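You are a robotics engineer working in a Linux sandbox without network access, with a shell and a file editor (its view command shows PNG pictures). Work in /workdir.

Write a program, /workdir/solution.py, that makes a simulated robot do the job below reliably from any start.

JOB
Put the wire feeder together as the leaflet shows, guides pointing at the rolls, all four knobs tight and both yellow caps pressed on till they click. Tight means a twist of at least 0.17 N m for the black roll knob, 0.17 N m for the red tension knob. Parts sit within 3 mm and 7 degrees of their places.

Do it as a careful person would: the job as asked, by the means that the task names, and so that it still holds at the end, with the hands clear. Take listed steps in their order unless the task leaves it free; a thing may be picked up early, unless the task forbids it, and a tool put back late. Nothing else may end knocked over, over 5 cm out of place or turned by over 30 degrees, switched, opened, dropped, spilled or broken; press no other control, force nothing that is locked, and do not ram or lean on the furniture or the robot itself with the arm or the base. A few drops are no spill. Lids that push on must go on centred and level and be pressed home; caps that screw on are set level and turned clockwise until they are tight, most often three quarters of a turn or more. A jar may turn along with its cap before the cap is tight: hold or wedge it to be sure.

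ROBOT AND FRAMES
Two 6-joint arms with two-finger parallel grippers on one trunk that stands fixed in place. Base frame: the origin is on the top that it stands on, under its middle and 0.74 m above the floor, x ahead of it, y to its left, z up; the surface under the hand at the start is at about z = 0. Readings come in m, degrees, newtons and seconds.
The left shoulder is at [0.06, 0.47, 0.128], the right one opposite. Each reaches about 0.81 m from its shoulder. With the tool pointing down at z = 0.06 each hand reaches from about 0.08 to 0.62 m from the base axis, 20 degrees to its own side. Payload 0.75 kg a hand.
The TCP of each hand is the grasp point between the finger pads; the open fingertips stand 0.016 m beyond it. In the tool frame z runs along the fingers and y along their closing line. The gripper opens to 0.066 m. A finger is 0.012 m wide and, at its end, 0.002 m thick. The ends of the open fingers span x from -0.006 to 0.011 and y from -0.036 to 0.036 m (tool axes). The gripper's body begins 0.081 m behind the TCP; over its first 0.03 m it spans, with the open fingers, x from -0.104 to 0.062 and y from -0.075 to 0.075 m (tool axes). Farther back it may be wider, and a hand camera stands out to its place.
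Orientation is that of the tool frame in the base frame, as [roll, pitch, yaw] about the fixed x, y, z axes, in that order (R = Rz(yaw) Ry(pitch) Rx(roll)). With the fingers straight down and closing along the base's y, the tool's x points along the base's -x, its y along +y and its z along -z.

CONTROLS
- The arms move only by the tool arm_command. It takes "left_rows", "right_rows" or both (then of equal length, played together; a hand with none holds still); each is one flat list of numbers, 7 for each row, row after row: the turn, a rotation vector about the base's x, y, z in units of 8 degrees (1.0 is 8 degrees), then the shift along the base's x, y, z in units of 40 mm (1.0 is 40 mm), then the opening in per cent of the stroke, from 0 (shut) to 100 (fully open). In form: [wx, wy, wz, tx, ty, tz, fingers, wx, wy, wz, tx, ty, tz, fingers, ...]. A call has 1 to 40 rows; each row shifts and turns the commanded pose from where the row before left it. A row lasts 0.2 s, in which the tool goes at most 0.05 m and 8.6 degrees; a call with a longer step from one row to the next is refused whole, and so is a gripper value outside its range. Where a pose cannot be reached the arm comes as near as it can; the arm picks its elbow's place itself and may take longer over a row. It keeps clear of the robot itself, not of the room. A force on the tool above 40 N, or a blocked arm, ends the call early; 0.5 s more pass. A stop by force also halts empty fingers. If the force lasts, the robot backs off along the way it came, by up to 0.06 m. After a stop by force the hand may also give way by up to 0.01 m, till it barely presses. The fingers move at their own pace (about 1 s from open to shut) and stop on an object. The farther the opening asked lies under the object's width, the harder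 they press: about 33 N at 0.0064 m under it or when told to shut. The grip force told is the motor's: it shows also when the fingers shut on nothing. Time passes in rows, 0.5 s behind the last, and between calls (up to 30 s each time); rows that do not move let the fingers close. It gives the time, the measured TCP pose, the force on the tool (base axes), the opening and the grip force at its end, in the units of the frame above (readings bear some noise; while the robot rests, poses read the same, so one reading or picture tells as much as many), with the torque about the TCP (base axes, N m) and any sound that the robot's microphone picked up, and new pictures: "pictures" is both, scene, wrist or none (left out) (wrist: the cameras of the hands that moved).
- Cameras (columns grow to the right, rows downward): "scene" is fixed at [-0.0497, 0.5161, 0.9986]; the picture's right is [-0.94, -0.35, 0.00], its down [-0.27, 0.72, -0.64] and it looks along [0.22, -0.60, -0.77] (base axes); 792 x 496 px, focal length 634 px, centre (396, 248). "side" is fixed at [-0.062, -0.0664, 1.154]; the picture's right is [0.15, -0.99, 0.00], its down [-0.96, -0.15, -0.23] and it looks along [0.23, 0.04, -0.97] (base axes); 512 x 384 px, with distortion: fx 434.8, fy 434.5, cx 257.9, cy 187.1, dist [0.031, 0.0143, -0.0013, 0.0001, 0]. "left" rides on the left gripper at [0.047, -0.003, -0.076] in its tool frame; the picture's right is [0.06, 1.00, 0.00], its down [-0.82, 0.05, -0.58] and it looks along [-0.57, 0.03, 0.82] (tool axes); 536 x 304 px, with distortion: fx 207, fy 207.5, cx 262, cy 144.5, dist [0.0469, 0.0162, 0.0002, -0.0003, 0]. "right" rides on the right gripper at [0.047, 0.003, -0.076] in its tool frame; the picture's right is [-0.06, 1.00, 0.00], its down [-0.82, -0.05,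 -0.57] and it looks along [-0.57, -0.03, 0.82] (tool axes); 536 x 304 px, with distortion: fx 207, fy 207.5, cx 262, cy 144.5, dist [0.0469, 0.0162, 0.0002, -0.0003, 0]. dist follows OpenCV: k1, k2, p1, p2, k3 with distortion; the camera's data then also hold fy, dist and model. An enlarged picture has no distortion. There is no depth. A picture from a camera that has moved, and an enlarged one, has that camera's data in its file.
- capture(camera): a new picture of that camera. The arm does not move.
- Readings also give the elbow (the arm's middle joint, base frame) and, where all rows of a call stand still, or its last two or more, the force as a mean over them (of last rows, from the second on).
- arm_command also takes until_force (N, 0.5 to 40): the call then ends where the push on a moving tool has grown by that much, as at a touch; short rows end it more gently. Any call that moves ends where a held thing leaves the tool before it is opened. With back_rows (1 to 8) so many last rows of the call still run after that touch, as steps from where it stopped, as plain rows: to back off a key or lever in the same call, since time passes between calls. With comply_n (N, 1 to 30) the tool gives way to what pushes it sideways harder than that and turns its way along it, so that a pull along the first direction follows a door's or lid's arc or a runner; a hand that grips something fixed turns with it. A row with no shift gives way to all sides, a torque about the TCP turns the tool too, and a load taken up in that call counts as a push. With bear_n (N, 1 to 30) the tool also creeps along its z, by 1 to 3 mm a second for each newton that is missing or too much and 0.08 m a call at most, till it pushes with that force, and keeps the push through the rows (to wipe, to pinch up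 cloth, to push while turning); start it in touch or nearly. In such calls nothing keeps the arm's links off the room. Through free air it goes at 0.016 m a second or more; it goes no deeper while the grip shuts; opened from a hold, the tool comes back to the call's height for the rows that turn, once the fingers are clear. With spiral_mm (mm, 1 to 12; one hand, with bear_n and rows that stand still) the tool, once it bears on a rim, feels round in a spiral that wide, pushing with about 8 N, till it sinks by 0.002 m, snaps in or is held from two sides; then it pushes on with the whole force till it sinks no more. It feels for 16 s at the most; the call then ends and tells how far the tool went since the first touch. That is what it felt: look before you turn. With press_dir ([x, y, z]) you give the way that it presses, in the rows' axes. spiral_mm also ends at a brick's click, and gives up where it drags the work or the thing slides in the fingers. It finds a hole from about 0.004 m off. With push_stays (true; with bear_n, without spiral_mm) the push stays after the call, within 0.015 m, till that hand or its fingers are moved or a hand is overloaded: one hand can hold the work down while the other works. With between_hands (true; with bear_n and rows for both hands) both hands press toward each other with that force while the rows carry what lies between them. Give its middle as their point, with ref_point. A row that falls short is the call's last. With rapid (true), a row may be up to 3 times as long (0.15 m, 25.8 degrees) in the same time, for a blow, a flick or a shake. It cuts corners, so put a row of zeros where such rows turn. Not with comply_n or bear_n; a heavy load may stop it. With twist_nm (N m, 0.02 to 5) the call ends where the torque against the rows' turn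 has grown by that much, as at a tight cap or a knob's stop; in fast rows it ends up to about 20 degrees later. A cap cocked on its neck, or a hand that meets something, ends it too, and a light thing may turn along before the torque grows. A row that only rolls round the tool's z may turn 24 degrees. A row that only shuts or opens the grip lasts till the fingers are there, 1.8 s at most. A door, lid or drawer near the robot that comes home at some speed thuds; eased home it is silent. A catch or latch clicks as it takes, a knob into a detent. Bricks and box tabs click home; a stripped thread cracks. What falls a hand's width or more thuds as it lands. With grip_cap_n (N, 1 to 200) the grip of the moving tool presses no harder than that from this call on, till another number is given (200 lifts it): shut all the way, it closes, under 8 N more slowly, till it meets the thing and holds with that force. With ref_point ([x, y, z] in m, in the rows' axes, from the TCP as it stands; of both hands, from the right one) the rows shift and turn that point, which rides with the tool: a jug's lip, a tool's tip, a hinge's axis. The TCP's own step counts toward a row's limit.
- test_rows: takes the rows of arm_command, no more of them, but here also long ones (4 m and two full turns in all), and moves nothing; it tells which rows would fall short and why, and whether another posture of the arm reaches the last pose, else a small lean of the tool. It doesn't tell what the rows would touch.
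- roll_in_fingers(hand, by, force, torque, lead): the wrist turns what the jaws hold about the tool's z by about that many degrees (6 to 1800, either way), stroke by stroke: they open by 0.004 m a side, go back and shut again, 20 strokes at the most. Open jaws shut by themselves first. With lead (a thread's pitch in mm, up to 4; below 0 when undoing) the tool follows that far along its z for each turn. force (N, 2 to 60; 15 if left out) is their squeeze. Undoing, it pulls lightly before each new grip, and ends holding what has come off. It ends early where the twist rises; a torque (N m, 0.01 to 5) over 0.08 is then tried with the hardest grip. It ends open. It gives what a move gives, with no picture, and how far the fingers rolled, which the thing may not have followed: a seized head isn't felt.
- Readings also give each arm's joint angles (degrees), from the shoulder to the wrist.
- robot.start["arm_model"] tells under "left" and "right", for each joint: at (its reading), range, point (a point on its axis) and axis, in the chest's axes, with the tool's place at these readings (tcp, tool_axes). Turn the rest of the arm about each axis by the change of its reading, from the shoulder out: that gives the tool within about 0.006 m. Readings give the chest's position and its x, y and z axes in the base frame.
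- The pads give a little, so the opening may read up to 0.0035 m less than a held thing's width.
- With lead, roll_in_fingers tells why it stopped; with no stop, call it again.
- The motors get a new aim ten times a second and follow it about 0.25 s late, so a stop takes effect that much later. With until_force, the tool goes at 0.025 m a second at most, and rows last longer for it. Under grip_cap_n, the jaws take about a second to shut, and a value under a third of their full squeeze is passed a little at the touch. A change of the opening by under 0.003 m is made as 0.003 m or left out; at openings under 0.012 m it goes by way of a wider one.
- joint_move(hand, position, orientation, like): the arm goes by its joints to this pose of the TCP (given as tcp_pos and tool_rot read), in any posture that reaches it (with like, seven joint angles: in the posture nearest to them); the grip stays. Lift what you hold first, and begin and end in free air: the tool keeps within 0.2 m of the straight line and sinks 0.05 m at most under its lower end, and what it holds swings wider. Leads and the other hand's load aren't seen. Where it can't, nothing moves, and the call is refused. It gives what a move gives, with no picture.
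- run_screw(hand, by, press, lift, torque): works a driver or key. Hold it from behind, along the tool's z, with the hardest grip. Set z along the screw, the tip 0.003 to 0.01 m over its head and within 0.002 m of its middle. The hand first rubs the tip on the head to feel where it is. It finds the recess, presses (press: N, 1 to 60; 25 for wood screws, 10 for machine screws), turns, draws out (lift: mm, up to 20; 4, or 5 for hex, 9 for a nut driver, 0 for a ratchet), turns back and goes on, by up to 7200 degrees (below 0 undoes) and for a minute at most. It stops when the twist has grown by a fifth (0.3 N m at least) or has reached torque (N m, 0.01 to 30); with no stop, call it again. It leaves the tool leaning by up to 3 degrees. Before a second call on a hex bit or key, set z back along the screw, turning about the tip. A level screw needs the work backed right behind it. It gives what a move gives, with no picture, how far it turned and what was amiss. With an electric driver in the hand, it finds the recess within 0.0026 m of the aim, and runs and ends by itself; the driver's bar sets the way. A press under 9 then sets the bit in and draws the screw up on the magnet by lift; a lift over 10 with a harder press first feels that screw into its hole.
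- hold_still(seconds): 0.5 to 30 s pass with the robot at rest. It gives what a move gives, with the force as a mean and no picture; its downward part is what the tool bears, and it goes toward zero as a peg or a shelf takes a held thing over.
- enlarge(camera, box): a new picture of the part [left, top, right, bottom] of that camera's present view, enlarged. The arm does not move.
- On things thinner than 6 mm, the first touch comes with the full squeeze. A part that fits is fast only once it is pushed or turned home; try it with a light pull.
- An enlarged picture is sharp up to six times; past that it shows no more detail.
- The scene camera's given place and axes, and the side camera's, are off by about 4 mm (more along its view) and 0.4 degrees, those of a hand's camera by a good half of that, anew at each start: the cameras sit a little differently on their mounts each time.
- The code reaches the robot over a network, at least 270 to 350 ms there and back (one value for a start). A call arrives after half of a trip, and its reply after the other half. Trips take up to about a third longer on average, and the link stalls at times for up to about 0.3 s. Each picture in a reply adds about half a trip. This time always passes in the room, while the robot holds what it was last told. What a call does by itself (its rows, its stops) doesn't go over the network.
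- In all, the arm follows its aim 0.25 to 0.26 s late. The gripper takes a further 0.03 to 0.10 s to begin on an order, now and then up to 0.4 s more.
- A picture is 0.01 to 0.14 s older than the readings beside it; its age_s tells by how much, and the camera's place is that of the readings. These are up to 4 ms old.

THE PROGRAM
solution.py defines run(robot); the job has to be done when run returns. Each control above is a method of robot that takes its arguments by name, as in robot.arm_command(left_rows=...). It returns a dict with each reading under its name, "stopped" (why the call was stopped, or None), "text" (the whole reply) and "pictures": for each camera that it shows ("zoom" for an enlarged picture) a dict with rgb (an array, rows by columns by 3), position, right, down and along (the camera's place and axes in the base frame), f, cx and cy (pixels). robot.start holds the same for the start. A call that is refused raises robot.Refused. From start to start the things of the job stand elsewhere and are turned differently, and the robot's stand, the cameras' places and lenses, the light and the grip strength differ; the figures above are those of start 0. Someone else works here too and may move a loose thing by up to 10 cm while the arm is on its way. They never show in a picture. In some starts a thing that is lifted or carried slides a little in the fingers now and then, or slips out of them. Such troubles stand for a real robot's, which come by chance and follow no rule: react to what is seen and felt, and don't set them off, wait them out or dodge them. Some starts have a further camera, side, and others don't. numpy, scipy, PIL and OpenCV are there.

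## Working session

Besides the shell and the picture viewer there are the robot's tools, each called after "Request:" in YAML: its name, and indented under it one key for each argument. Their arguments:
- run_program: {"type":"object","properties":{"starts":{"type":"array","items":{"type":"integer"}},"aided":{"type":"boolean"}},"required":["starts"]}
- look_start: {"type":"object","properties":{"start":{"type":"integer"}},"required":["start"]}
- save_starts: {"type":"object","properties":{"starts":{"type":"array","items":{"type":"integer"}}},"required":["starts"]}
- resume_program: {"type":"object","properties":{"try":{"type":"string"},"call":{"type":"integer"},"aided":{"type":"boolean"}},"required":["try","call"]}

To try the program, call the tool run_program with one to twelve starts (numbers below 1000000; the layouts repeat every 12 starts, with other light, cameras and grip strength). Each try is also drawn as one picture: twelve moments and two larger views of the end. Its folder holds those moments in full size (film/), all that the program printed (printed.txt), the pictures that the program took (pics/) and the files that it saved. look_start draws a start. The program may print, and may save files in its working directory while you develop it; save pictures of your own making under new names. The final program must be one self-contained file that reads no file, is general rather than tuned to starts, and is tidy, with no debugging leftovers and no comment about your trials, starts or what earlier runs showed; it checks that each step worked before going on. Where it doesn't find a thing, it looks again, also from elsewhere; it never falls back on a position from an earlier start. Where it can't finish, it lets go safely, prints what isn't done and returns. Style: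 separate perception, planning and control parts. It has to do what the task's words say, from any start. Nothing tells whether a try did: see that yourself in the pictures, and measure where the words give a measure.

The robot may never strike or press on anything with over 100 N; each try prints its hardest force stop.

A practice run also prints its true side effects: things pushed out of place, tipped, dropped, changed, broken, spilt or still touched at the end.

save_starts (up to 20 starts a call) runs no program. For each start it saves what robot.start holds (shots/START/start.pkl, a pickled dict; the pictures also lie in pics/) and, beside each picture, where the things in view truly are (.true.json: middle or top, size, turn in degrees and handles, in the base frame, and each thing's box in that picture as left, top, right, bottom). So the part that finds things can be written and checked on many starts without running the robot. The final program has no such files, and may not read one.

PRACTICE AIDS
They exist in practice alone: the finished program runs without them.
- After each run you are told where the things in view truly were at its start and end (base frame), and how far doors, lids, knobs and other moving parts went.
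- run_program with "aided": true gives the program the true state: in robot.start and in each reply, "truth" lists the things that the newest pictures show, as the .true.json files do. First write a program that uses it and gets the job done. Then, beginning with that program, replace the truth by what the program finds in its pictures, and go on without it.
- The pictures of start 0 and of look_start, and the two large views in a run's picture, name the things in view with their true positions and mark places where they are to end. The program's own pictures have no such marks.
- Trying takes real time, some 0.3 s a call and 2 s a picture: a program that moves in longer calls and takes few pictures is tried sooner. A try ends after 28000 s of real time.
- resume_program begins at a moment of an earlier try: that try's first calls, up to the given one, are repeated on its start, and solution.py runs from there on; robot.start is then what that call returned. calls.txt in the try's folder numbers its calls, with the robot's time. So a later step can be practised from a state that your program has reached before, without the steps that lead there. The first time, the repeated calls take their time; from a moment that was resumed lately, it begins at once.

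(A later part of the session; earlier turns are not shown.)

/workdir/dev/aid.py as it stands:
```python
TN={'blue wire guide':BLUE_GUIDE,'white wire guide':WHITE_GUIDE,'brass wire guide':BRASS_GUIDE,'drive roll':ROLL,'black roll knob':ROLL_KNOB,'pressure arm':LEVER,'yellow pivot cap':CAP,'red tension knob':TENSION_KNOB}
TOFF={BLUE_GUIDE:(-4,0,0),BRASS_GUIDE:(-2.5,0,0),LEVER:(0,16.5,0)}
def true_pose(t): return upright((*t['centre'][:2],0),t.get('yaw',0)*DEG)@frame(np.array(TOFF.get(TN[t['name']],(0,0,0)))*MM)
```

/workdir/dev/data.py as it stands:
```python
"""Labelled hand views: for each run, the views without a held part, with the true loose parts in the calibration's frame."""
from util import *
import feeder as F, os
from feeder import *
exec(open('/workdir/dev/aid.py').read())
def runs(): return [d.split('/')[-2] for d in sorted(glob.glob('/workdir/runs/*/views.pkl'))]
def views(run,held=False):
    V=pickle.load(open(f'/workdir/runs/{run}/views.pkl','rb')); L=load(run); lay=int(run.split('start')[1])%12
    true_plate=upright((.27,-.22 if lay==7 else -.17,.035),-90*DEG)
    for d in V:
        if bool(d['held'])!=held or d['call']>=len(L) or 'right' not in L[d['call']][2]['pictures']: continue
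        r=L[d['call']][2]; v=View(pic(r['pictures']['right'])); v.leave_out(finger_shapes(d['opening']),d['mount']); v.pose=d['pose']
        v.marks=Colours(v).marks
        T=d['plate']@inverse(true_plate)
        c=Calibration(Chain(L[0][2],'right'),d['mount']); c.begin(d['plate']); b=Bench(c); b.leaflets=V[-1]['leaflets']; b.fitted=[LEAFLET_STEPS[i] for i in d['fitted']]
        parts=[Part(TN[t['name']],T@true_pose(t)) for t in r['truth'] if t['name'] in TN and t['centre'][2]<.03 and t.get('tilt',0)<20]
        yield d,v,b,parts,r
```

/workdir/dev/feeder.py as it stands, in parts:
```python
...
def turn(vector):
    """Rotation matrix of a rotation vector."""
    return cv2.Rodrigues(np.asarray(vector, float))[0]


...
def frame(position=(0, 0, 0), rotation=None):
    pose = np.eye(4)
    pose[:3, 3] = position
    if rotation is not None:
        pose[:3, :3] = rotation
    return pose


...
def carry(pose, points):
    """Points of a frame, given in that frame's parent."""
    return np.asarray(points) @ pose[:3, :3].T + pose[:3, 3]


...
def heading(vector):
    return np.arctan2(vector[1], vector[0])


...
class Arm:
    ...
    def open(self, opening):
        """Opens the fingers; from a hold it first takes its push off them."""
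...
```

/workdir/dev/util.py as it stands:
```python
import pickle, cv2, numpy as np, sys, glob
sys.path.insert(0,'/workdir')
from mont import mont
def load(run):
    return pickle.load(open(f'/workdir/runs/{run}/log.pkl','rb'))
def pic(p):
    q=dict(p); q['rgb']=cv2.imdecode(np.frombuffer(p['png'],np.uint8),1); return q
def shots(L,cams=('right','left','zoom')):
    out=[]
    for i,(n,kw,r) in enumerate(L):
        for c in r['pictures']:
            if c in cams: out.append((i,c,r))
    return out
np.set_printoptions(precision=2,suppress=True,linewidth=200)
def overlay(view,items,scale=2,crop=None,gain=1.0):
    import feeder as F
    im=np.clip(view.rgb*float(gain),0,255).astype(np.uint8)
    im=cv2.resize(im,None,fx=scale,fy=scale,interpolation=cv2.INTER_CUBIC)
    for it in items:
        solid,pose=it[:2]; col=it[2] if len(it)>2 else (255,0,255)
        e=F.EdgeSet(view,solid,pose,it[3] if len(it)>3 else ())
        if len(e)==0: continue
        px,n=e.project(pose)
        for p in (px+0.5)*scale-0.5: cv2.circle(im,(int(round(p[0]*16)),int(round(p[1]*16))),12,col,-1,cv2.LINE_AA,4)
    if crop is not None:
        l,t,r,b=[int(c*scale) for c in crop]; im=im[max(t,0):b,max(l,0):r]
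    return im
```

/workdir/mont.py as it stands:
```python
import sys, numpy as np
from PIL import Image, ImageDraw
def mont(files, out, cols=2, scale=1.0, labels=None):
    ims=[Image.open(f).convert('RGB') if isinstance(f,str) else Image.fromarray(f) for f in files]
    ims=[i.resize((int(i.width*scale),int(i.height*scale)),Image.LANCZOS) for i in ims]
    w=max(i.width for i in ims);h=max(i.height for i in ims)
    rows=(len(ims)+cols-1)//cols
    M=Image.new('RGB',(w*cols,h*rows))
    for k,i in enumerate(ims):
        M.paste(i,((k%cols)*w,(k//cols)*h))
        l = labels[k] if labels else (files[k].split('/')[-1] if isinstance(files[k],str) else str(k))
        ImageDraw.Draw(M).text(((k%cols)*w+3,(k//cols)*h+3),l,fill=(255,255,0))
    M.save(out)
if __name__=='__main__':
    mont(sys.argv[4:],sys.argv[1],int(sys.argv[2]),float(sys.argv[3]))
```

View /workdir/tmp/m152.png

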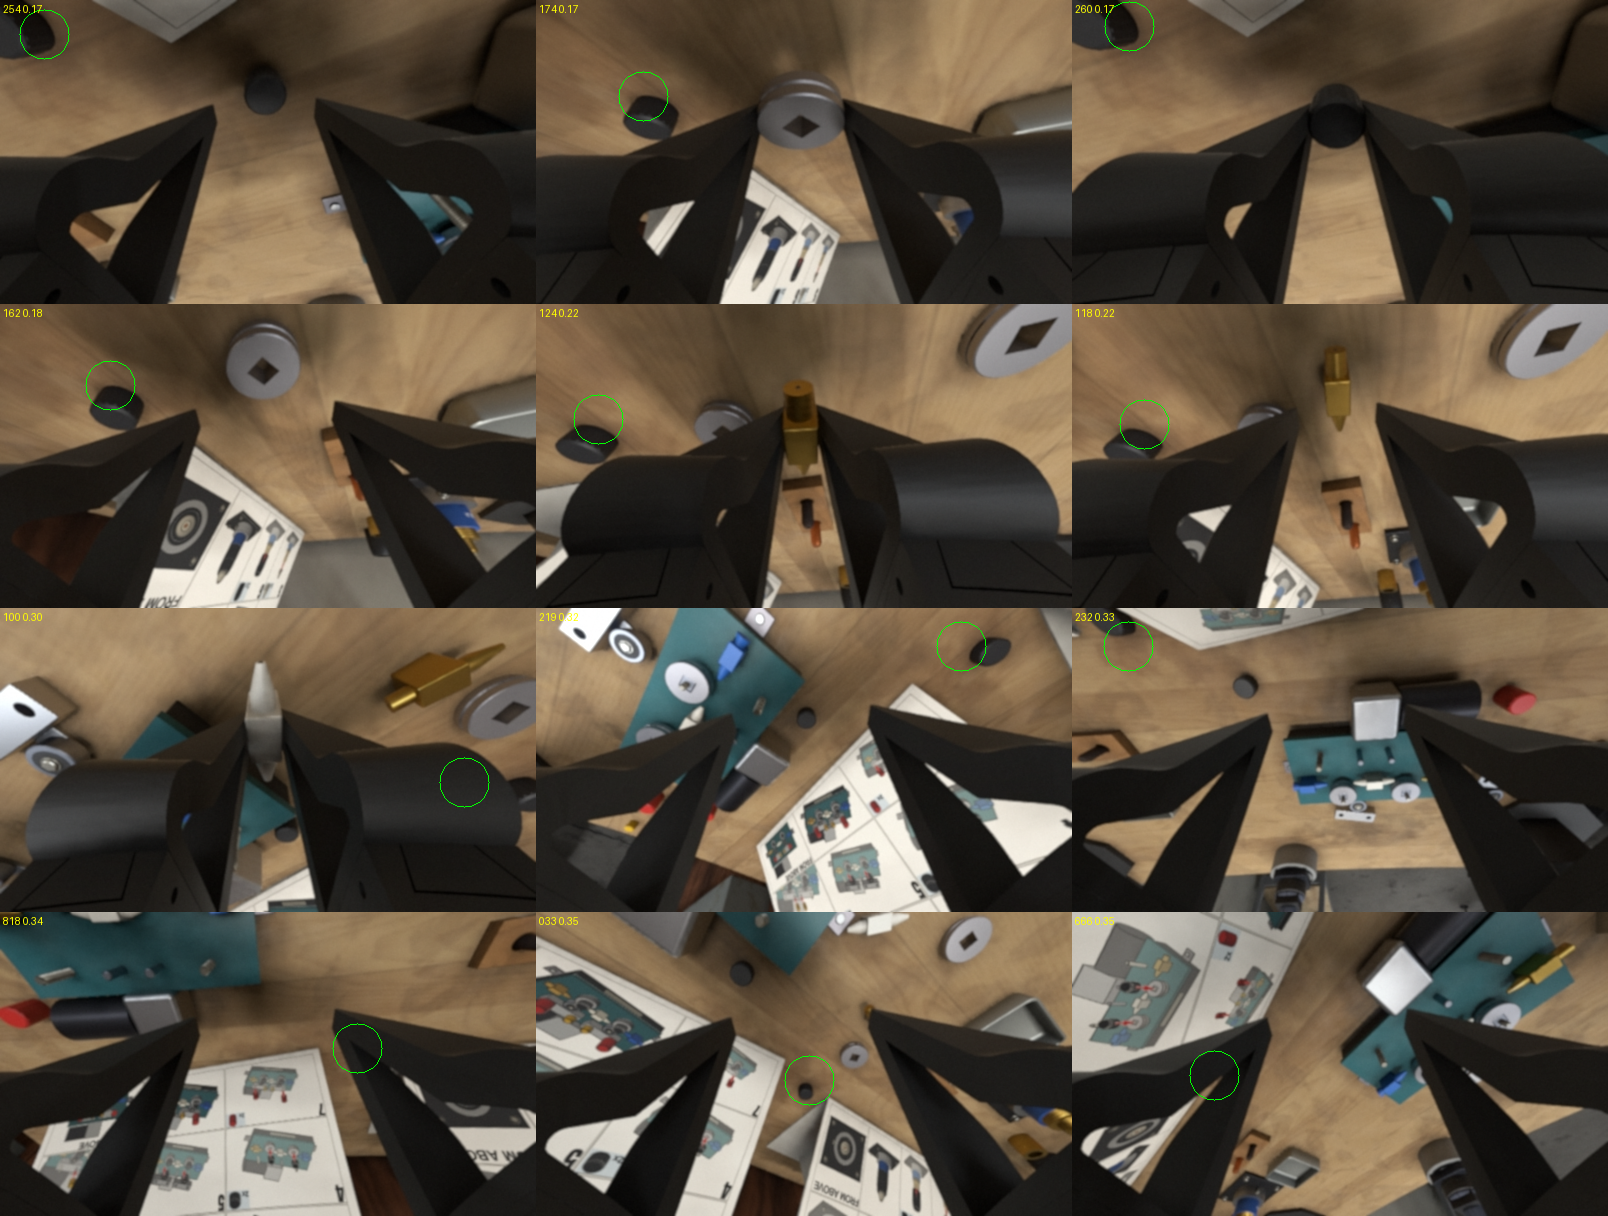

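```bash
cd /workdir/dev; cat c4.py | head -60; sed -n 1,62p ../runs/028_start152/out.txt
```

```text
import os; os.environ['OPENBLAS_NUM_THREADS']='1'
from data import *
import io, contextlib, re, time
np.set_printoptions(precision=1)
def replay(run,first_capture,fitted,V,L):
    class R: start={**L[0][2],'pictures':{c:pic(p) for c,p in L[0][2]['pictures'].items()}}
    h=Hand(R,'right'); c=h.calibration; h.bench.fitted=[LEAFLET_STEPS[i] for i in fitted]; c.begin(V[0]['first']); shots=[]
    caps=[i for i,e in enumerate(L) if e[0]=='capture' and i>=first_capture][:5]; out=io.StringIO(); t=time.time()
    with contextlib.redirect_stdout(out):
        for i in caps:
            h.arm._take(L[i-1][2]); shots.append((pic(L[i][2]['pictures']['right']),h.arm.angles,h.arm.opening))
            c.see_fingers(View(shots[-1][0]),h.arm.opening); h.bench.take_in(*shots[-1],least_support=0.6)
        views=h.bench.gauge(shots)
    sums=[round(sum(eval(l[l.index('['):]))) for l in out.getvalue().splitlines() if 'gauge' in l.lower()]
    errs=[]
    for d in V:
        ref=carry(inverse(d['plate'])@d['tool'],PINCH)
        if d['held'] and np.linalg.norm(ref)<.12 and OK(d['call']) and 'right' in L[d['call']][2]['pictures']:
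            errs.append(carry(inverse(c.plate())@c.tool(d['angles']),PINCH)-ref)
    print(run,first_capture,len(fitted),sums,'err mean',np.mean(errs,0)/MM if errs else None,'%.0fs'%(time.time()-t),flush=True)
for run in runs():
    if not run.startswith(tuple(sys.argv[1:])): continue
    V=pickle.load(open(f'/workdir/runs/{run}/views.pkl','rb')); L=load(run); txt=open(f'/workdir/runs/{run}/out.txt').read()
    OK=lambda k:True
    if 'FORCED' in txt:
        a=int(re.search(r'SETBACK at call (\d+)',txt)[1]); b=int(re.search(r'practice\n  SETBACK at call (\d+)',txt)[1]); OK=lambda k:a<k<b-12
        f=[i for i,e in enumerate(L) if e[0]=='capture' and i<=b][-5]
        replay(run,f,[d for d in V if d['call']<=f][-1]['fitted'],V,L)
    replay(run,0,[],V,L)
  plate [ 273.1 -168.4   35. ] -87.48613981967495
   fit 0.91 136 chi2 1.1 [-0.1  0.3 -0.1] [ 2.2  0.1 -0.3]
   no fit 0.55 885
   fit 0.86 136 chi2 0.4 [0.1 0.2 0.1] [-0.   0.  -0.1]
   fit 0.63 790 chi2 7.4 [-0.6 -5.2 -1.8] [-19.2  -1.1   6.4]
   fit 0.85 136 chi2 0.2 [-0.1  0.1  0.1] [ 0.  -0.   0.1]
   fit 0.62 726 chi2 4.0 [-0.1 -0.1 -0.4] [ 1.6  1.2 -0.3]
   fit 0.85 136 chi2 0.2 [ 0.1  0.1 -0.1] [ 0.  -0.   0.1]
   no fit 0.56 699
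   fit 0.75 136 chi2 0.3 [ 0.   0.1 -0.1] [-0.1 -0.   0. ]
   no fit 0.59 686
   fit 0.55 884 chi2 2.4 [-0.4 -0.   0.1] [1.  2.8 1. ]
   fit 0.63 792 chi2 1.3 [0.  0.1 0. ] [0.5 0.1 0.6]
   fit 0.62 725 chi2 0.8 [-0.   0.1 -0. ] [ 0.4  0.1 -0.3]
   fit 0.56 699 chi2 4.2 [-0.  -0.1  0. ] [-0.1  0.1  1.5]
   fit 0.59 687 chi2 6.0 [ 0.2  0.1 -0.1] [-0.6  0.7  0.3]
# gauge 0 [2.4, 1.3, 0.8, 4.2, 6.0]
   no fit 0.65 711
   leaflet [ 559.3 -159.5    0. ] -80.37534666670993 1.2126503009116276
   leaflet [538.6 332.3   0. ] -88.52945963139803 0.46359758592049544
   NEW drive roll 0.4 1.0 0.98 0.65 [186.8  83.1   6.8] 0
   NEW pressure arm 0.37 1.0 0.97 0.5 [ 203.2 -361.6   11.5] 0
   NEW white guide 0.35 0.94 0.92 0.61 [237.2  -2.5  14.9] 0
   NEW blue guide 0.32 1.0 0.82 0.66 [177.6 -46.9  14.9] 0
   NEW black roll knob 0.37 0.98 0.71 0.72 [365.4 -78.    9. ] 0
   NEW pressure arm 0.3 0.76 0.6 0.69 [ 159.3 -137.3   11.5] 0
   NEW yellow cap 0.44 1.0 0.78 0.62 [ 272.9 -469.     8. ] 0
   again pressure arm 0.33 0.89 0.98 0.62 [0.7 0.5 0. ]
   NEW red tension knob 0.31 1.0 0.88 0.57 [ 357.6 -321.4   16. ] 0
   NEW drive roll 0.43 1.0 0.96 0.63 [356.  111.4   6.8] 0
   NEW brass guide 0.4 1.0 0.66 0.6 [299.2  87.1  15. ] 0
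   again black roll knob 0.22 0.9 0.87 0.61 [ 1.1 -0.4  0. ]
   again pressure arm 0.22 0.79 0.98 0.64 [-0.6 -1.2  0. ]
   NEW red tension knob 0.36 1.0 0.77 0.67 [ 275.5 -368.7   16. ] 0
   NEW yellow cap 0.43 1.0 0.67 0.62 [ 338.4 -451.7    8. ] 0
  search ['black roll knob']
   no fit 0.0 0
   again drive roll 0.28 1.0 0.95 0.77 [0.5 0.2 0. ]
   again brass guide 0.28 0.99 0.84 0.6 [-0.2 -2.4  0. ]
  search ['black roll knob']
   no fit 0.0 0
   again yellow cap 0.29 1.0 0.75 0.51 [-0.4 -3.7  0. ]
   again yellow cap 0.28 1.0 0.79 0.53 [-0.5 -4.3  0. ]
  search ['black roll knob']
   no fit 0.0 0
  search ['black roll knob']
   no fit 0.0 0
  search ['black roll knob']
   fit 0.61 314 chi2 4.6 [ 0.3 -0.1 -0.1] [-0.4 -0.   1.7]
   again white guide 0.26 1.0 0.97 0.68 [ 1.2 -0.9  0. ]
   again drive roll 0.35 1.0 0.96 0.62 [ 1.5 -2.3  0. ]
  search ['black roll knob']
   fit 0.58 367 chi2 2.1 [0.  0.1 0.1] [0.3 0.1 1.2]
  search ['black roll knob']
   fit 0.63 74 chi2 0.2 [ 0. -0. -0.] [-0.3  0.1  0.1]
  search ['black roll knob']
   fit 0.57 311 chi2 1.0 [-0.   0.1  0.2] [ 0.5 -0.2 -0.5]
   again drive roll 0.32 1.0 0.97 0.65 [-0.1 -1.1  0. ]
  search ['black roll knob']
   fit 0.59 529 chi2 4.2 [ 0.1  0.2 -0.2] [-0.4  0.7  0.1]
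   NEW black roll knob 0.33 0.71 0.79 0.63 [460.  102.4   9. ] 0
===== blue guide (inlet side) call 29
```

```bash
cd /workdir; cat src/30_fit.py
```

```text
# =============================================================================
# Perception: pictures, and fitting shapes to their edges
# =============================================================================

class View:
    """One picture with its camera model. `pose` is the camera's place in the base frame."""

    def __init__(self, picture):
        self.rgb = np.ascontiguousarray(picture['rgb'], np.uint8)
        self.image = cv2.GaussianBlur(self.rgb.astype(np.float32), (0, 0), 0.6)
        self.focal = np.array([picture['f'], picture.get('fy', picture['f'])], float)
        self.centre = np.array([picture['cx'], picture['cy']], float) - 0.5
        self.distortion = np.array(picture.get('dist', np.zeros(5)), float)
        axes = np.column_stack([picture[name] for name in ('right', 'down', 'along')])
        left, _, right = np.linalg.svd(axes)
        self.pose = frame(picture['position'], left @ right)
        self.size = np.array(self.rgb.shape[1::-1])
        self.free = np.ones(self.rgb.shape[:2], bool)

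    def pixels(self, points):
        """Pixel places of points given in the camera's frame."""
        depth = np.maximum(points[:, 2], 1e-3)
        x, y = np.clip(points[:, 0] / depth, -3, 3), np.clip(points[:, 1] / depth, -3, 3)
        k1, k2, p1, p2, k3 = self.distortion
        r2 = x * x + y * y
        gain = 1 + r2 * (k1 + r2 * (k2 + r2 * k3))
        bent = np.stack([x * gain + 2 * p1 * x * y + p2 * (r2 + 2 * x * x),
                         y * gain + p1 * (r2 + 2 * y * y) + 2 * p2 * x * y], axis=1)
        return bent * self.focal + self.centre

    def pixels_of_base(self, points):
        return self.pixels(carry(inverse(self.pose), np.atleast_2d(points)))

    def values(self, mark, points):
        """What a map of the picture holds at points of the base frame; zero where the view doesn't show them."""
        pixels = self.pixels_of_base(points.reshape(-1, 3)).reshape(-1, points.shape[-2], 2)
        return cv2.remap(np.float32(mark * self.free), np.float32(pixels), None, cv2.INTER_LINEAR).reshape(points.shape[:-1])

    def rays(self, pixels):
        """The sight lines through pixels, in the camera's frame."""
        matrix = np.array([[self.focal[0], 0, self.centre[0]], [0, self.focal[1], self.centre[1]], [0, 0, 1]])
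        flat = cv2.undistortPoints(np.reshape(pixels, (-1, 1, 2)).astype(float), matrix, self.distortion)[:, 0]
        return np.c_[flat, np.ones(len(flat))]

    def leave_out(self, solid, camera):
        """Marks the pixels that show a solid close by as covered; the camera's pose is given in its frame."""
        columns, rows = np.meshgrid(*(np.arange(1.5, length, 4) for length in self.size))
        covered = solid.hides(camera[:3, 3], carry(camera, self.rays(np.dstack([columns, rows]))), 1.5 * MM)
        self.free &= cv2.resize(np.float32(covered.reshape(rows.shape)), tuple(self.size)) < 0.4

    def on_level(self, pixels, height):
        """Where the sight lines through pixels meet a level plane, in the base frame."""
        rays = self.rays(pixels) @ self.pose[:3, :3].T
        return self.pose[:3, 3] + rays * ((height - self.pose[2, 3]) / np.minimum(rays[:, 2:], -1e-3))

    def shows(self, pixels, border=2):
        """Which pixel places lie in the picture and aren't covered by the fingers."""
        inside = ((pixels >= border) & (pixels <= self.size - 1 - border)).all(axis=1)
        column, row = np.round(pixels[inside]).astype(int).T
        inside[inside] = self.free[row, column]
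        return inside

    @cached_property
    def edge_maps(self):
        """How clear an edge there is at each pixel (0 to 255), for each of eight directions of its normal."""
        by_column = cv2.Sobel(self.image, cv2.CV_32F, 1, 0, scale=0.25)
        by_row = cv2.Sobel(self.image, cv2.CV_32F, 0, 1, scale=0.25)
        cc, cr, rr = ((a * b).sum(axis=2) for a, b in ((by_column, by_column), (by_column, by_row), (by_row, by_row)))
        floor = cc + rr + (6.0 + 0.1 * self.image.mean(axis=2)) ** 2
        maps = []
        for angle in np.arange(8) * np.pi / 8:
            c, s = float(np.cos(angle)), float(np.sin(angle))
            clear = ((c * c * cc + 2 * c * s * cr + s * s * rr) / floor) ** 3 * self.free
            maps.append(np.uint8(255 * cv2.GaussianBlur(clear, (0, 0), 1.0)))
        return np.array(maps)

    def sample(self, pixels):
        pixels = pixels.astype(np.float32)
        return cv2.remap(self.image, pixels[..., 0], pixels[..., 1], cv2.INTER_LINEAR, borderMode=cv2.BORDER_REPLICATE)


@dataclass
class Fit:
    """A shape's pose in a camera's frame, with how firmly the picture fixes it."""
    pose: np.ndarray
    information: np.ndarray
    support: float
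    count: int


class EdgeSet:
    """The visible edge points of a solid at a pose in a view's camera frame."""

    def __init__(self, view, solid, pose, screens=()):
        points, directions, outline = solid.edges_from(inverse(pose)[:3, 3])
        in_camera = carry(pose, points)
        seen = view.shows(view.pixels(in_camera)) & (in_camera[:, 2] > 0.02)
        for other, other_pose, margin in screens:
            back = inverse(other_pose)
            seen[seen] = ~other.hides(back[:3, 3], carry(back, in_camera[seen]), margin)
        self.view, self.points, self.directions, self.outline = view, points[seen], directions[seen], outline[seen]

    def __len__(self):
        return len(self.points)

    def project(self, pose):
        """Pixel places of the points, and the edges' normals in the picture."""
        pixels = self.view.pixels(carry(pose, self.points))
        along = unit(self.view.pixels(carry(pose, self.points + 1e-4 * self.directions)) - pixels)
        return pixels, along[:, ::-1] * (1, -1)

    def slopes(self, pose, pixels, normals):
        """How each point moves along its normal (pixels) with a small step of the pose."""
        in_camera = carry(pose, self.points)
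        by_shift = np.stack([((self.view.pixels(in_camera + 1e-5 * axis) - pixels) * normals).sum(axis=1)
                             for axis in (X, Y, Z)], axis=1) / 1e-5
        return np.c_[np.cross(in_camera - pose[:3, 3], by_shift), by_shift]

    def candidates(self, pixels, normals, reach):
        """Colour edges found along each normal: their offsets (pixels) and strengths (0 to 1)."""
        offsets = np.arange(-reach - 1.5, reach + 1.6, 0.5)
        line = pixels[:, None] + offsets[:, None] * normals[:, None]
        aside = (normals[:, ::-1] * (1, -1))[:, None]
        colour = sum(self.view.sample(line + k * aside) for k in (-1.2, 0, 1.2)) / 3
        jump = np.linalg.norm(colour[:, 3:] - colour[:, :-3], axis=2)
        level = colour[:, 2:-3].mean(axis=2)
        before, peak, after = jump[:, :-2], jump[:, 1:-1], jump[:, 2:]
        places = offsets[2:-3] + 0.25 + 0.25 * np.clip((before - after) / np.minimum(before - 2 * peak + after, -1e-6), -1, 1)
        contrast = (peak / (4.0 + 0.07 * level)) ** 2
        return places, np.where((peak > before) & (peak >= after), contrast / (1 + contrast), 0.0) ** 2


def slide_onto_edges(view, solid, pose, reach, screens=()):
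    """Tries all shifts of the solid's edges across the picture: gives the best one (pixels) and its score."""
    edges = EdgeSet(view, solid, pose, screens)
    if len(edges) < 10:
        return np.zeros(2), 0.0
    pixels, normals = edges.project(pose)
    bins = np.round(np.arctan2(normals[:, 1], normals[:, 0]) * 8 / np.pi).astype(int) % 8
    reach, stride = int(reach), 1 + len(edges) // 200
    votes = np.zeros((2 * reach + 1, 2 * reach + 1), np.int32)
    for (column, row), direction in zip(np.round(pixels[::stride]).astype(int) - reach, bins[::stride]):
        patch = view.edge_maps[direction, max(row, 0):row + 2 * reach + 1, max(column, 0):column + 2 * reach + 1]
        top, left = max(-row, 0), max(-column, 0)
        votes[top:top + patch.shape[0], left:left + patch.shape[1]] += patch
    row, column = np.unravel_index(votes.argmax(), votes.shape)
    return np.array([column, row]) - reach, votes.max() / 255 / len(bins[::stride])


def match_edges(places, strengths, expected, spread):
    """Softly pairs edge points with the candidates near them: gives offsets to go, and weights."""
    misses = places - expected[:, None]
    odds = strengths * np.exp(-0.5 * (misses / spread) ** 2)
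    total = odds.sum(axis=1) + 1e-9
    return (odds * misses).sum(axis=1) / total, total / (total + 0.15)


def refine_pose(view, solid, pose, covariance, reach=5.0, screens=(), prior=None):
    """Moves a solid (pose in the camera's frame) until its edges lie on the picture's edges.

    The covariance is that of a step (see `nudged`) away from the prior pose; reach is how
    many pixels the edges may be off at first.
    """
    prior = pose if prior is None else prior
    stiffness = np.linalg.inv(covariance)
    for reach, spreads in ((reach, np.geomspace(reach / 2, 1.0, 5)), (3.0, (1.0, 0.8, 0.7, 0.6))):
        edges = EdgeSet(view, solid, pose, screens)
        if len(edges) < 10:
            return Fit(pose, np.zeros((6, 6)), 0.0, len(edges))
        pixels, normals = edges.project(pose)
        places, strengths = edges.candidates(pixels, normals, reach)
        slopes = edges.slopes(pose, pixels, normals)
        from_prior, step = step_between(prior, pose), np.zeros(6)
        for spread in np.repeat(spreads, 2):
            misses, weights = match_edges(places, strengths, slopes @ step, spread)
            pull = slopes.T * (weights / (1.5 * spread) ** 2)
            information = pull @ slopes
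            step += np.linalg.solve(information + stiffness, pull @ misses - stiffness @ (from_prior + step))
        pose = nudged(pose, step)
    near = strengths * np.exp(-0.5 * ((places - (slopes @ step)[:, None]) / 0.8) ** 2)
    return Fit(pose, information, float(near.max(axis=1).mean()), len(edges))


def locate(view, solid, pose, covariance, screens=(), guesses=1):
    """Finds a solid near an expected pose: slides several guesses onto the edges and refines the best."""
    edges = EdgeSet(view, solid, pose, screens)
    if len(edges) < 10:
        return Fit(pose, np.zeros((6, 6)), 0.0, len(edges))
    middle = edges.points.mean(axis=0, keepdims=True)
    pixel = view.pixels(carry(pose, middle))[0]
    moves = np.column_stack([view.pixels(carry(nudged(pose, 1e-5 * step), middle))[0] - pixel for step in np.eye(6)]) / 1e-5
    in_pixels = moves @ covariance @ moves.T + 0.25 * np.eye(2)
    step_per_pixel = covariance @ moves.T @ np.linalg.inv(in_pixels)
    reach = np.clip(3 * np.sqrt(in_pixels.diagonal().max()), 3, 70)
    steps = np.random.default_rng(0).normal(size=(guesses, 6)) @ np.linalg.cholesky(covariance).T
    steps[0] = 0
    slid = []
    for step in steps:
        step = step - step_per_pixel @ moves @ step
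        shift, score = slide_onto_edges(view, solid, nudged(pose, step), reach, screens)
        slid.append((score, nudged(pose, step + step_per_pixel @ shift)))
    slid.sort(key=lambda entry: -entry[0])
    starts = [start for _, start in slid[:1 + guesses // 10]] + [pose]
    fits = [refine_pose(view, solid, start, covariance, 6.0, screens, pose) for start in starts]
    return max(fits, key=lambda fit: fit.support * min(1.0, fit.count / (0.7 * len(edges))))


def in_axes(covariance, rotation):
    """The covariance of a step, for a step whose two vectors are multiplied by the rotation."""
    both = np.kron(np.eye(2), rotation)
    return both @ covariance @ both.T


def about_point(covariance, lever):
    """The covariance of a step, taken about a point that lies a lever away from its own."""
    move = np.eye(6)
    move[3:, :3] = np.cross(np.eye(3), lever).T
    return move @ covariance @ move.T


def scatter(degrees, millimetres):
    """A step's covariance from its standard deviations."""
    return np.diag(np.r_[np.broadcast_to(degrees, 3) * DEG, np.broadcast_to(millimetres, 3) * MM] ** 2)
```

```bash
cd /workdir/dev; cat data.py | head -40; cat > s5.py <<'EOF'
from util import *
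import glob, feeder as F, re
np.set_printoptions(precision=1)
seen=set(); A=[]
sh=np.array([0.06,-0.47])
for d in sorted(glob.glob('/workdir/runs/0[12]*/views.pkl'))[::-1]:
    run=d.split('/')[-2]; n=int(run.split('start')[1])
    if n in seen: continue
    V=pickle.load(open(d,'rb'))
    if not V or 'state' not in V[0] or len(V[0]['state'])!=26: continue
    seen.add(n); v=V[-1]; true=np.array([0.27,-0.17-0.05*(n%12==7)])
    ang=lambda p:np.degrees(np.arctan2(*(p[:2]-sh)[::-1]))
    off=np.degrees(v['state'][:6]); gauge=ang(true)-ang(v['plate'][:3,3])
    R=F.frame(np.r_[sh,0])@F.frame(rotation=F.turn(F.Z*np.radians(gauge)))@F.frame(-np.r_[sh,0])
    lf=[np.r_[F.carry(R@p,(0,.0955,0))[:2]*1e3,F.heading((R@p)[:3,0])/F.DEG] for p in v['leaflets']]
    print(n,n%12,'first err',(v['first'][:2,3]-true)*1e3,round(ang(true)-ang(v['first'][:3,3]),1),round(F.heading(v['first'][:3,0])/F.DEG+90,1),'gauge',round(gauge,1),'j1',round(off[0]+gauge,1),off[1:],*sorted(lf,key=lambda x:x[1]))
    A.append((ang(true)-ang(v['first'][:3,3]),gauge,off[0]+gauge,*off[1:]))
print(np.std(A,0),np.mean(A,0))
EOF
python3 s5.py
```

```text
"""Labelled hand views: for each run, the views without a held part, with the true loose parts in the calibration's frame."""
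from util import *
import feeder as F, os
from feeder import *
exec(open('/workdir/dev/aid.py').read())
def runs(): return [d.split('/')[-2] for d in sorted(glob.glob('/workdir/runs/*/views.pkl'))]
def views(run,held=False):
    V=pickle.load(open(f'/workdir/runs/{run}/views.pkl','rb')); L=load(run); lay=int(run.split('start')[1])%12
    true_plate=upright((.27,-.22 if lay==7 else -.17,.035),-90*DEG)
    for d in V:
        if bool(d['held'])!=held or d['call']>=len(L) or 'right' not in L[d['call']][2]['pictures']: continue
        r=L[d['call']][2]; v=View(pic(r['pictures']['right'])); v.leave_out(finger_shapes(d['opening']),d['mount']); v.pose=d['pose']
        v.marks=Colours(v).marks
        T=d['plate']@inverse(true_plate)
        c=Calibration(Chain(L[0][2],'right'),d['mount']); c.begin(d['plate']); b=Bench(c); b.leaflets=V[-1]['leaflets']; b.fitted=[LEAFLET_STEPS[i] for i in d['fitted']]
        parts=[Part(TN[t['name']],T@true_pose(t)) for t in r['truth'] if t['name'] in TN and t['centre'][2]<.03 and t.get('tilt',0)<20]
        yield d,v,b,parts,r
152 8 first err [3.1 1.6] 0.3 2.5 gauge -2.3 j1 -2.5 [ 0.2 -0.5  5.3  1.6 -1. ] [ 571.1 -179.4  -82.6] [569.8 312.9 -90.8]
146 2 first err [ 3.  -0.4] 0.4 2.1 gauge -1.1 j1 -0.8 [-0.   0.2  0.2  1.2 -1.1] [ 607.6 -188.5  -87.5] [573.2 335.9 -91. ]
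143 11 first err [-4.2  6.3] -1.1 1.7 gauge 0.3 j1 1.0 [ 0.3 -0.4 -2.2  0.   3.4] [ 611.2 -210.9  -88.7] [553.4 337.1 -89.7]
9 9 first err [2.4 2.1] 0.1 1.2 gauge -0.3 j1 -0.1 [-0.3  0.   2.4 -1.5 -2.5] [ 603.  -206.5  -85.4] [559.1 342.1 -89.9]
73 1 first err [0.2 5.6] -0.5 1.3 gauge -0.2 j1 0.1 [ 0.2 -0.2 -0.9  0.7 -0. ] [ 599.1 -192.4  -89.1] [558.8 335.7 -89.9]
68 8 first err [ 2.1 -1.8] 0.4 1.5 gauge -2.2 j1 -2.6 [ 0.2 -0.5  5.4  1.7 -1.2] [ 569.6 -181.6  -82.7] [564.7 325.7 -91.7]
26 2 first err [  2.7 -12.2] 1.5 1.3 gauge -0.6 j1 -0.7 [ 0.   0.2  0.1  1.3 -1. ] [ 600.4 -188.3  -85.6] [566.2 331.1 -90.3]
19 7 first err [1.7 4.5] -0.3 1.9 gauge -1.2 j1 -1.1 [ 0.1 -0.4  1.5  1.4  1.3] [ 559.5 -234.2 -103.7] [562.8 286.1 -89.8]
138 6 first err [ 9.3 -5.7] 1.7 -0.8 gauge 1.8 j1 1.8 [ 0.2 -0.  -3.2 -1.6 -0.8] [ 589.  -174.6  -80.7] [537.4 355.4 -84.6]
131 11 first err [ 3.4 -2.2] 0.6 -0.3 gauge 0.8 j1 0.9 [ 0.2 -0.2 -2.1 -0.   3.2] [ 611.9 -212.6  -88.7] [552.4 351.8 -87.2]
113 5 first err [-14.8   9.9] -2.8 1.4 gauge -2.9 j1 -3.0 [-0.4  0.1  5.   2.5 -0.9] [ 544.7 -288.1  -88.5] [582.6 300.4 -87.9]
127 7 first err [ 1.3 -1.6] 0.4 3.4 gauge -1.4 j1 -1.2 [ 0.1 -0.2  1.5  1.4  1.4] [ 558.5 -234.8 -103.8] [562.3 280.7 -90.7]
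126 6 first err [-3.2  5.7] -0.9 2.1 gauge 1.0 j1 1.8 [ 0.3 -0.  -3.2 -1.7 -0.8] [ 594.9 -174.4  -82. ] [547.4 343.  -88.5]
124 4 first err [0.2 0.7] -0.0 1.1 gauge 0.7 j1 1.2 [ 0.   0.1 -0.3 -2.5  3.2] [ 615.9 -196.2  -85. ] [548.6 339.8 -89.8]
123 3 first err [7.4 6.4] 0.4 1.5 gauge -0.4 j1 -0.5 [-0.4  0.5  1.8 -1.2 -3.2] [ 624.1 -147.1  -91.4] [560.1 343.7 -89.4]
122 2 first err [ 7.4 -5.7] 1.5 1.8 gauge -0.8 j1 -0.7 [-0.1  0.3  0.1  1.2 -0.9] [ 606.8 -187.7  -86.2] [566.7 334.5 -90.4]
121 1 first err [1.4 5.2] -0.3 0.9 gauge -0.2 j1 0.1 [ 0.2 -0.2 -0.9  0.8 -0.1] [ 600.7 -190.6  -89. ] [560.1 340.5 -89.1]
119 11 first err [-8.   1.7] -1.2 0.9 gauge 0.4 j1 0.9 [ 0.4 -0.5 -2.2  0.1  3.4] [ 611.4 -212.1  -88.5] [555.1 338.  -89.6]
118 10 first err [-1.7 -3.4] 0.1 1.4 gauge -0.3 j1 -0.2 [ 0.3 -0.3  0.8  0.1  3.3] [ 619.5 -129.1  -89.6] [555.8 337.2 -89.6]
108 0 first err [ 3.  -2.7] 0.6 2.4 gauge -0.7 j1 -0.5 [-0.1  0.2  1.1  0.  -0.7] [ 586.1 -160.7  -92.9] [563.7 343.8 -89.7]
117 9 first err [  1.6 -23.7] 2.5 1.5 gauge 0.0 j1 -0.2 [-0.4  0.1  2.5 -1.5 -2.4] [ 599.5 -200.2  -84.8] [553.1 342.2 -89.2]
116 8 first err [ 1.7 -2.6] 0.5 3.6 gauge -2.4 j1 -2.5 [ 0.4 -0.6  5.3  1.6 -1.1] [ 570.3 -180.   -83.2] [565.8 317.3 -93.9]
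115 7 first err [ 5.3 -5.4] 1.3 1.7 gauge -1.1 j1 -1.2 [ 0.2 -0.3  1.6  1.3  1.4] [ 559.  -234.6 -103.9] [572.6 273.  -89.7]
114 6 first err [-4.4 -1.8] -0.4 3.1 gauge 0.9 j1 1.8 [ 0.2 -0.  -3.2 -1.8 -0.8] [ 592.3 -172.7  -82.1] [543.9 348.8 -86.6]
112 4 first err [ 1.5 -5.7] 0.7 2.1 gauge 0.7 j1 1.2 [ 0.1  0.  -0.3 -2.5  3.2] [ 616.2 -196.1  -84.9] [550.2 343.7 -89.4]
111 3 first err [ 1.2 -2.5] 0.4 0.8 gauge -0.5 j1 -0.5 [-0.2  0.4  1.8 -1.2 -3.2] [ 623.3 -147.3  -92. ] [558.4 336.8 -90.1]
110 2 first err [ 3.8 -4.2] 0.9 2.4 gauge -0.8 j1 -0.7 [-0.   0.2  0.1  1.2 -1. ] [ 604.3 -186.4  -86.7] [559.5 327.8 -91.3]
103 7 first err [-8.5 -3.2] -0.8 4.7 gauge -1.8 j1 -1.2 [ 0.1 -0.2  1.6  1.3  1.4] [ 559.2 -234.9 -103.9] [564.9 270.3 -90.1]
51 3 first err [ 3.  -3.6] 0.7 1.5 gauge -0.5 j1 -0.4 [-0.3  0.4  1.7 -1.2 -3.2] [ 623.8 -144.9  -91.4] [557.1 332.1 -88.7]
48 0 first err [4.9 6.9] 0.0 0.7 gauge -0.5 j1 -0.5 [-0.2  0.2  1.1 -0.  -0.7] [ 589.3 -160.1  -93.6] [561.7 340.3 -89.6]
47 11 first err [ 2.9 -6.3] 0.9 1.6 gauge 0.5 j1 1.0 [ 0.3 -0.3 -2.2  0.1  3.4] [ 612.3 -210.8  -88.7] [552.3 337.4 -89.2]
46 10 first err [-0.6  5.4] -0.6 1.0 gauge -0.4 j1 -0.3 [ 0.4 -0.6  0.9  0.2  3.3] [ 618.3 -127.7  -89.9] [558.6 339.1 -89.6]
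45 9 first err [5.9 1.2] 0.6 0.2 gauge -0.1 j1 -0.2 [-0.4  0.1  2.5 -1.5 -2.4] [ 600.8 -202.6  -84. ] [555.3 340.3 -90. ]
33 9 first err [2.4 2.9] 0.0 0.7 gauge -0.2 j1 -0.2 [-0.4 -0.   2.5 -1.5 -2.5] [ 601.2 -205.7  -85.6] [556.3 344.  -88.6]
31 7 first err [ 5.9 -3.3] 1.2 1.7 gauge -1.1 j1 -1.2 [-0.  -0.1  1.5  1.2  1.3] [ 560.6 -234.2 -103.5] [565.1 276.1 -89.8]
29 5 first err [ 0.3 -2.5] 0.3 1.6 gauge -2.3 j1 -2.9 [-0.2 -0.3  4.9  2.8 -0.7] [ 546.1 -287.3  -89.3] [570.4 314.4 -88.6]
25 1 first err [2.  0.8] 0.2 0.9 gauge -0.1 j1 0.1 [ 0.1 -0.1 -1.   0.7 -0.1] [ 600.3 -192.5  -89.3] [561.  336.8 -90.5]
78 6 first err [1.1 6.7] -0.5 3.1 gauge 0.9 j1 1.8 [ 0.3 -0.1 -3.2 -1.8 -0.8] [ 596.4 -174.2  -82.1] [550.5 347.4 -88.5]
66 6 first err [-2.2  6.8] -0.9 1.6 gauge 1.1 j1 1.9 [ 0.1 -0.1 -3.2 -1.7 -0.8] [ 593.  -172.8  -81.9] [548.7 347.8 -88.1]
56 8 first err [-1.6 -5.5] 0.3 1.4 gauge -2.2 j1 -2.6 [ 0.2 -0.5  5.3  1.6 -1.1] [ 571.6 -180.   -83.6] [563.9 324.1 -92.1]
54 6 first err [2.9 1.8] 0.2 3.4 gauge 1.0 j1 1.9 [ 0.4 -0.1 -3.2 -1.8 -0.8] [ 593.4 -173.8  -80.8] [548.4 339.9 -90. ]
42 6 first err [ 1.1 -9.9] 1.0 4.4 gauge 0.9 j1 1.8 [ 0.  -0.  -3.2 -1.7 -0.9] [ 595.  -173.4  -81.5] [549.7 349.4 -87.9]
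41 5 first err [4.4 1.5] 0.4 1.6 gauge -2.5 j1 -2.9 [-0.1 -0.2  5.   2.7 -0.8] [ 545.1 -289.   -89.4] [568.9 330.5 -90.6]
38 2 first err [2.6 1.3] 0.2 2.1 gauge -0.8 j1 -0.7 [-0.1  0.1  0.1  1.3 -0.9] [ 605.3 -187.2  -86.8] [563.9 331.4 -90.7]
37 1 first err [ 4.  -2.6] 0.7 0.9 gauge 0.0 j1 0.1 [ 0.2 -0.2 -1.   0.7 -0.1] [ 600.7 -191.8  -89.4] [560.1 337.6 -89.5]
36 0 first err [5.3 1.3] 0.6 1.4 gauge -0.6 j1 -0.5 [-0.2  0.2  1.1  0.1 -0.8] [ 588.4 -162.6  -93.7] [562.8 338.8 -89.8]
35 11 first err [-2.3  2.4] -0.5 2.0 gauge 0.4 j1 0.9 [ 0.3 -0.3 -2.2  0.   3.4] [ 610.4 -209.1  -88.1] [553.7 343.2 -88.9]
27 3 first err [6.1 3.4] 0.5 0.7 gauge -0.4 j1 -0.4 [-0.3  0.5  1.8 -1.2 -3.2] [ 623.6 -145.3  -91.2] [558.8 341.1 -89.8]
44 8 first err [  3.9 -11.9] 1.6 5.3 gauge -2.4 j1 -2.5 [ 0.3 -0.5  5.3  1.7 -1. ] [ 572.2 -182.1  -82.7] [570.3 336.5 -91.4]
34 10 first err [ 5.9 -2.4] 1.0 1.1 gauge -0.2 j1 -0.2 [ 0.  -0.2  0.9  0.1  3.2] [ 623.  -126.4  -90.6] [566.8 350.6 -89.8]
32 8 first err [ 3.2 -8.1] 1.2 1.6 gauge -1.9 j1 -2.5 [ 0.3 -0.5  5.3  1.7 -1. ] [ 569.6 -179.4  -82.3] [560.6 326.2 -92.1]
30 6 first err [-0.9  7.3] -0.8 1.7 gauge 1.1 j1 1.9 [ 0.2 -0.1 -3.3 -1.8 -0.7] [ 596.1 -175.4  -81.4] [549.2 345.5 -88.7]
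28 4 first err [ 3.7 -2.9] 0.7 3.7 gauge 0.5 j1 1.2 [ 0.1  0.  -0.3 -2.5  3.2] [ 614.5 -196.2  -84.9] [551.2 350.1 -88.2]
24 0 first err [5.  1.6] 0.5 1.5 gauge -0.6 j1 -0.6 [-0.1  0.2  1.2 -0.  -0.7] [ 587.  -161.7  -93.5] [564.3 334.5 -91. ]
23 11 first err [ 4.4 -2.7] 0.8 1.6 gauge 0.6 j1 0.9 [ 0.3 -0.4 -2.1  0.1  3.3] [ 614.5 -209.1  -88.5] [555.5 343.5 -88.9]
22 10 first err [0.9 3. ] -0.2 4.4 gauge -0.8 j1 -0.2 [-0.1 -0.1  0.9  0.   3.3] [ 619.  -125.1  -89.9] [557.3 343.6 -89.3]
21 9 first err [-0.2  3.1] -0.3 1.6 gauge -0.3 j1 -0.2 [-0.3 -0.   2.4 -1.5 -2.4] [ 598.1 -195.7  -87.1] [554.7 335.6 -91.7]
20 8 first err [3.  3.5] 0.1 2.2 gauge -2.3 j1 -2.5 [ 0.  -0.4  5.3  1.6 -1.1] [ 571.2 -181.2  -83.4] [565.5 323.7 -92.6]
18 6 first err [ 2.1 -2.2] 0.5 1.8 gauge 1.3 j1 1.9 [ 0.3  0.1 -3.2 -1.8 -0.8] [ 592.1 -167.3  -82.6] [540.1 349.9 -86.1]
17 5 first err [-1.4 -2. ] -0.0 3.0 gauge -3.0 j1 -2.9 [-0.2 -0.2  4.9  2.7 -0.9] [ 545.5 -297.4  -88.4] [572.2 305.2 -90.9]
16 4 first err [ 3.8 -3.3] 0.8 1.9 gauge 0.9 j1 1.1 [ 0.   0.1 -0.2 -2.5  3.2] [ 615.9 -195.4  -85.5] [550.1 348.4 -88.4]
15 3 first err [ 6.8 -6.7] 1.5 1.5 gauge -0.4 j1 -0.5 [-0.4  0.4  1.8 -1.2 -3.3] [ 625.8 -144.3  -91. ] [557.5 339.4 -89.5]
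14 2 first err [ 6.5 -0.2] 0.8 1.5 gauge -0.6 j1 -0.7 [-0.2  0.1  0.1  1.3 -0.9] [ 602.2 -183.6  -85.7] [563.  336.6 -89.9]
13 1 first err [ 6.3 -2.5] 1.0 2.1 gauge -0.0 j1 0.1 [ 0.3 -0.2 -0.9  0.8 -0.1] [ 602.9 -192.3  -89.2] [564.8 339.8 -90.2]
12 0 first err [ 7.6 -7.7] 1.7 1.7 gauge -0.5 j1 -0.6 [-0.1  0.1  1.1  0.1 -0.8] [ 587.5 -160.7  -93.4] [559.1 328.7 -91.6]
[0.8 1.1 1.4 0.2 0.3 2.6 1.5 2. ] [ 0.3 -0.5 -0.3  0.  -0.1  0.7  0.  -0.1]
```

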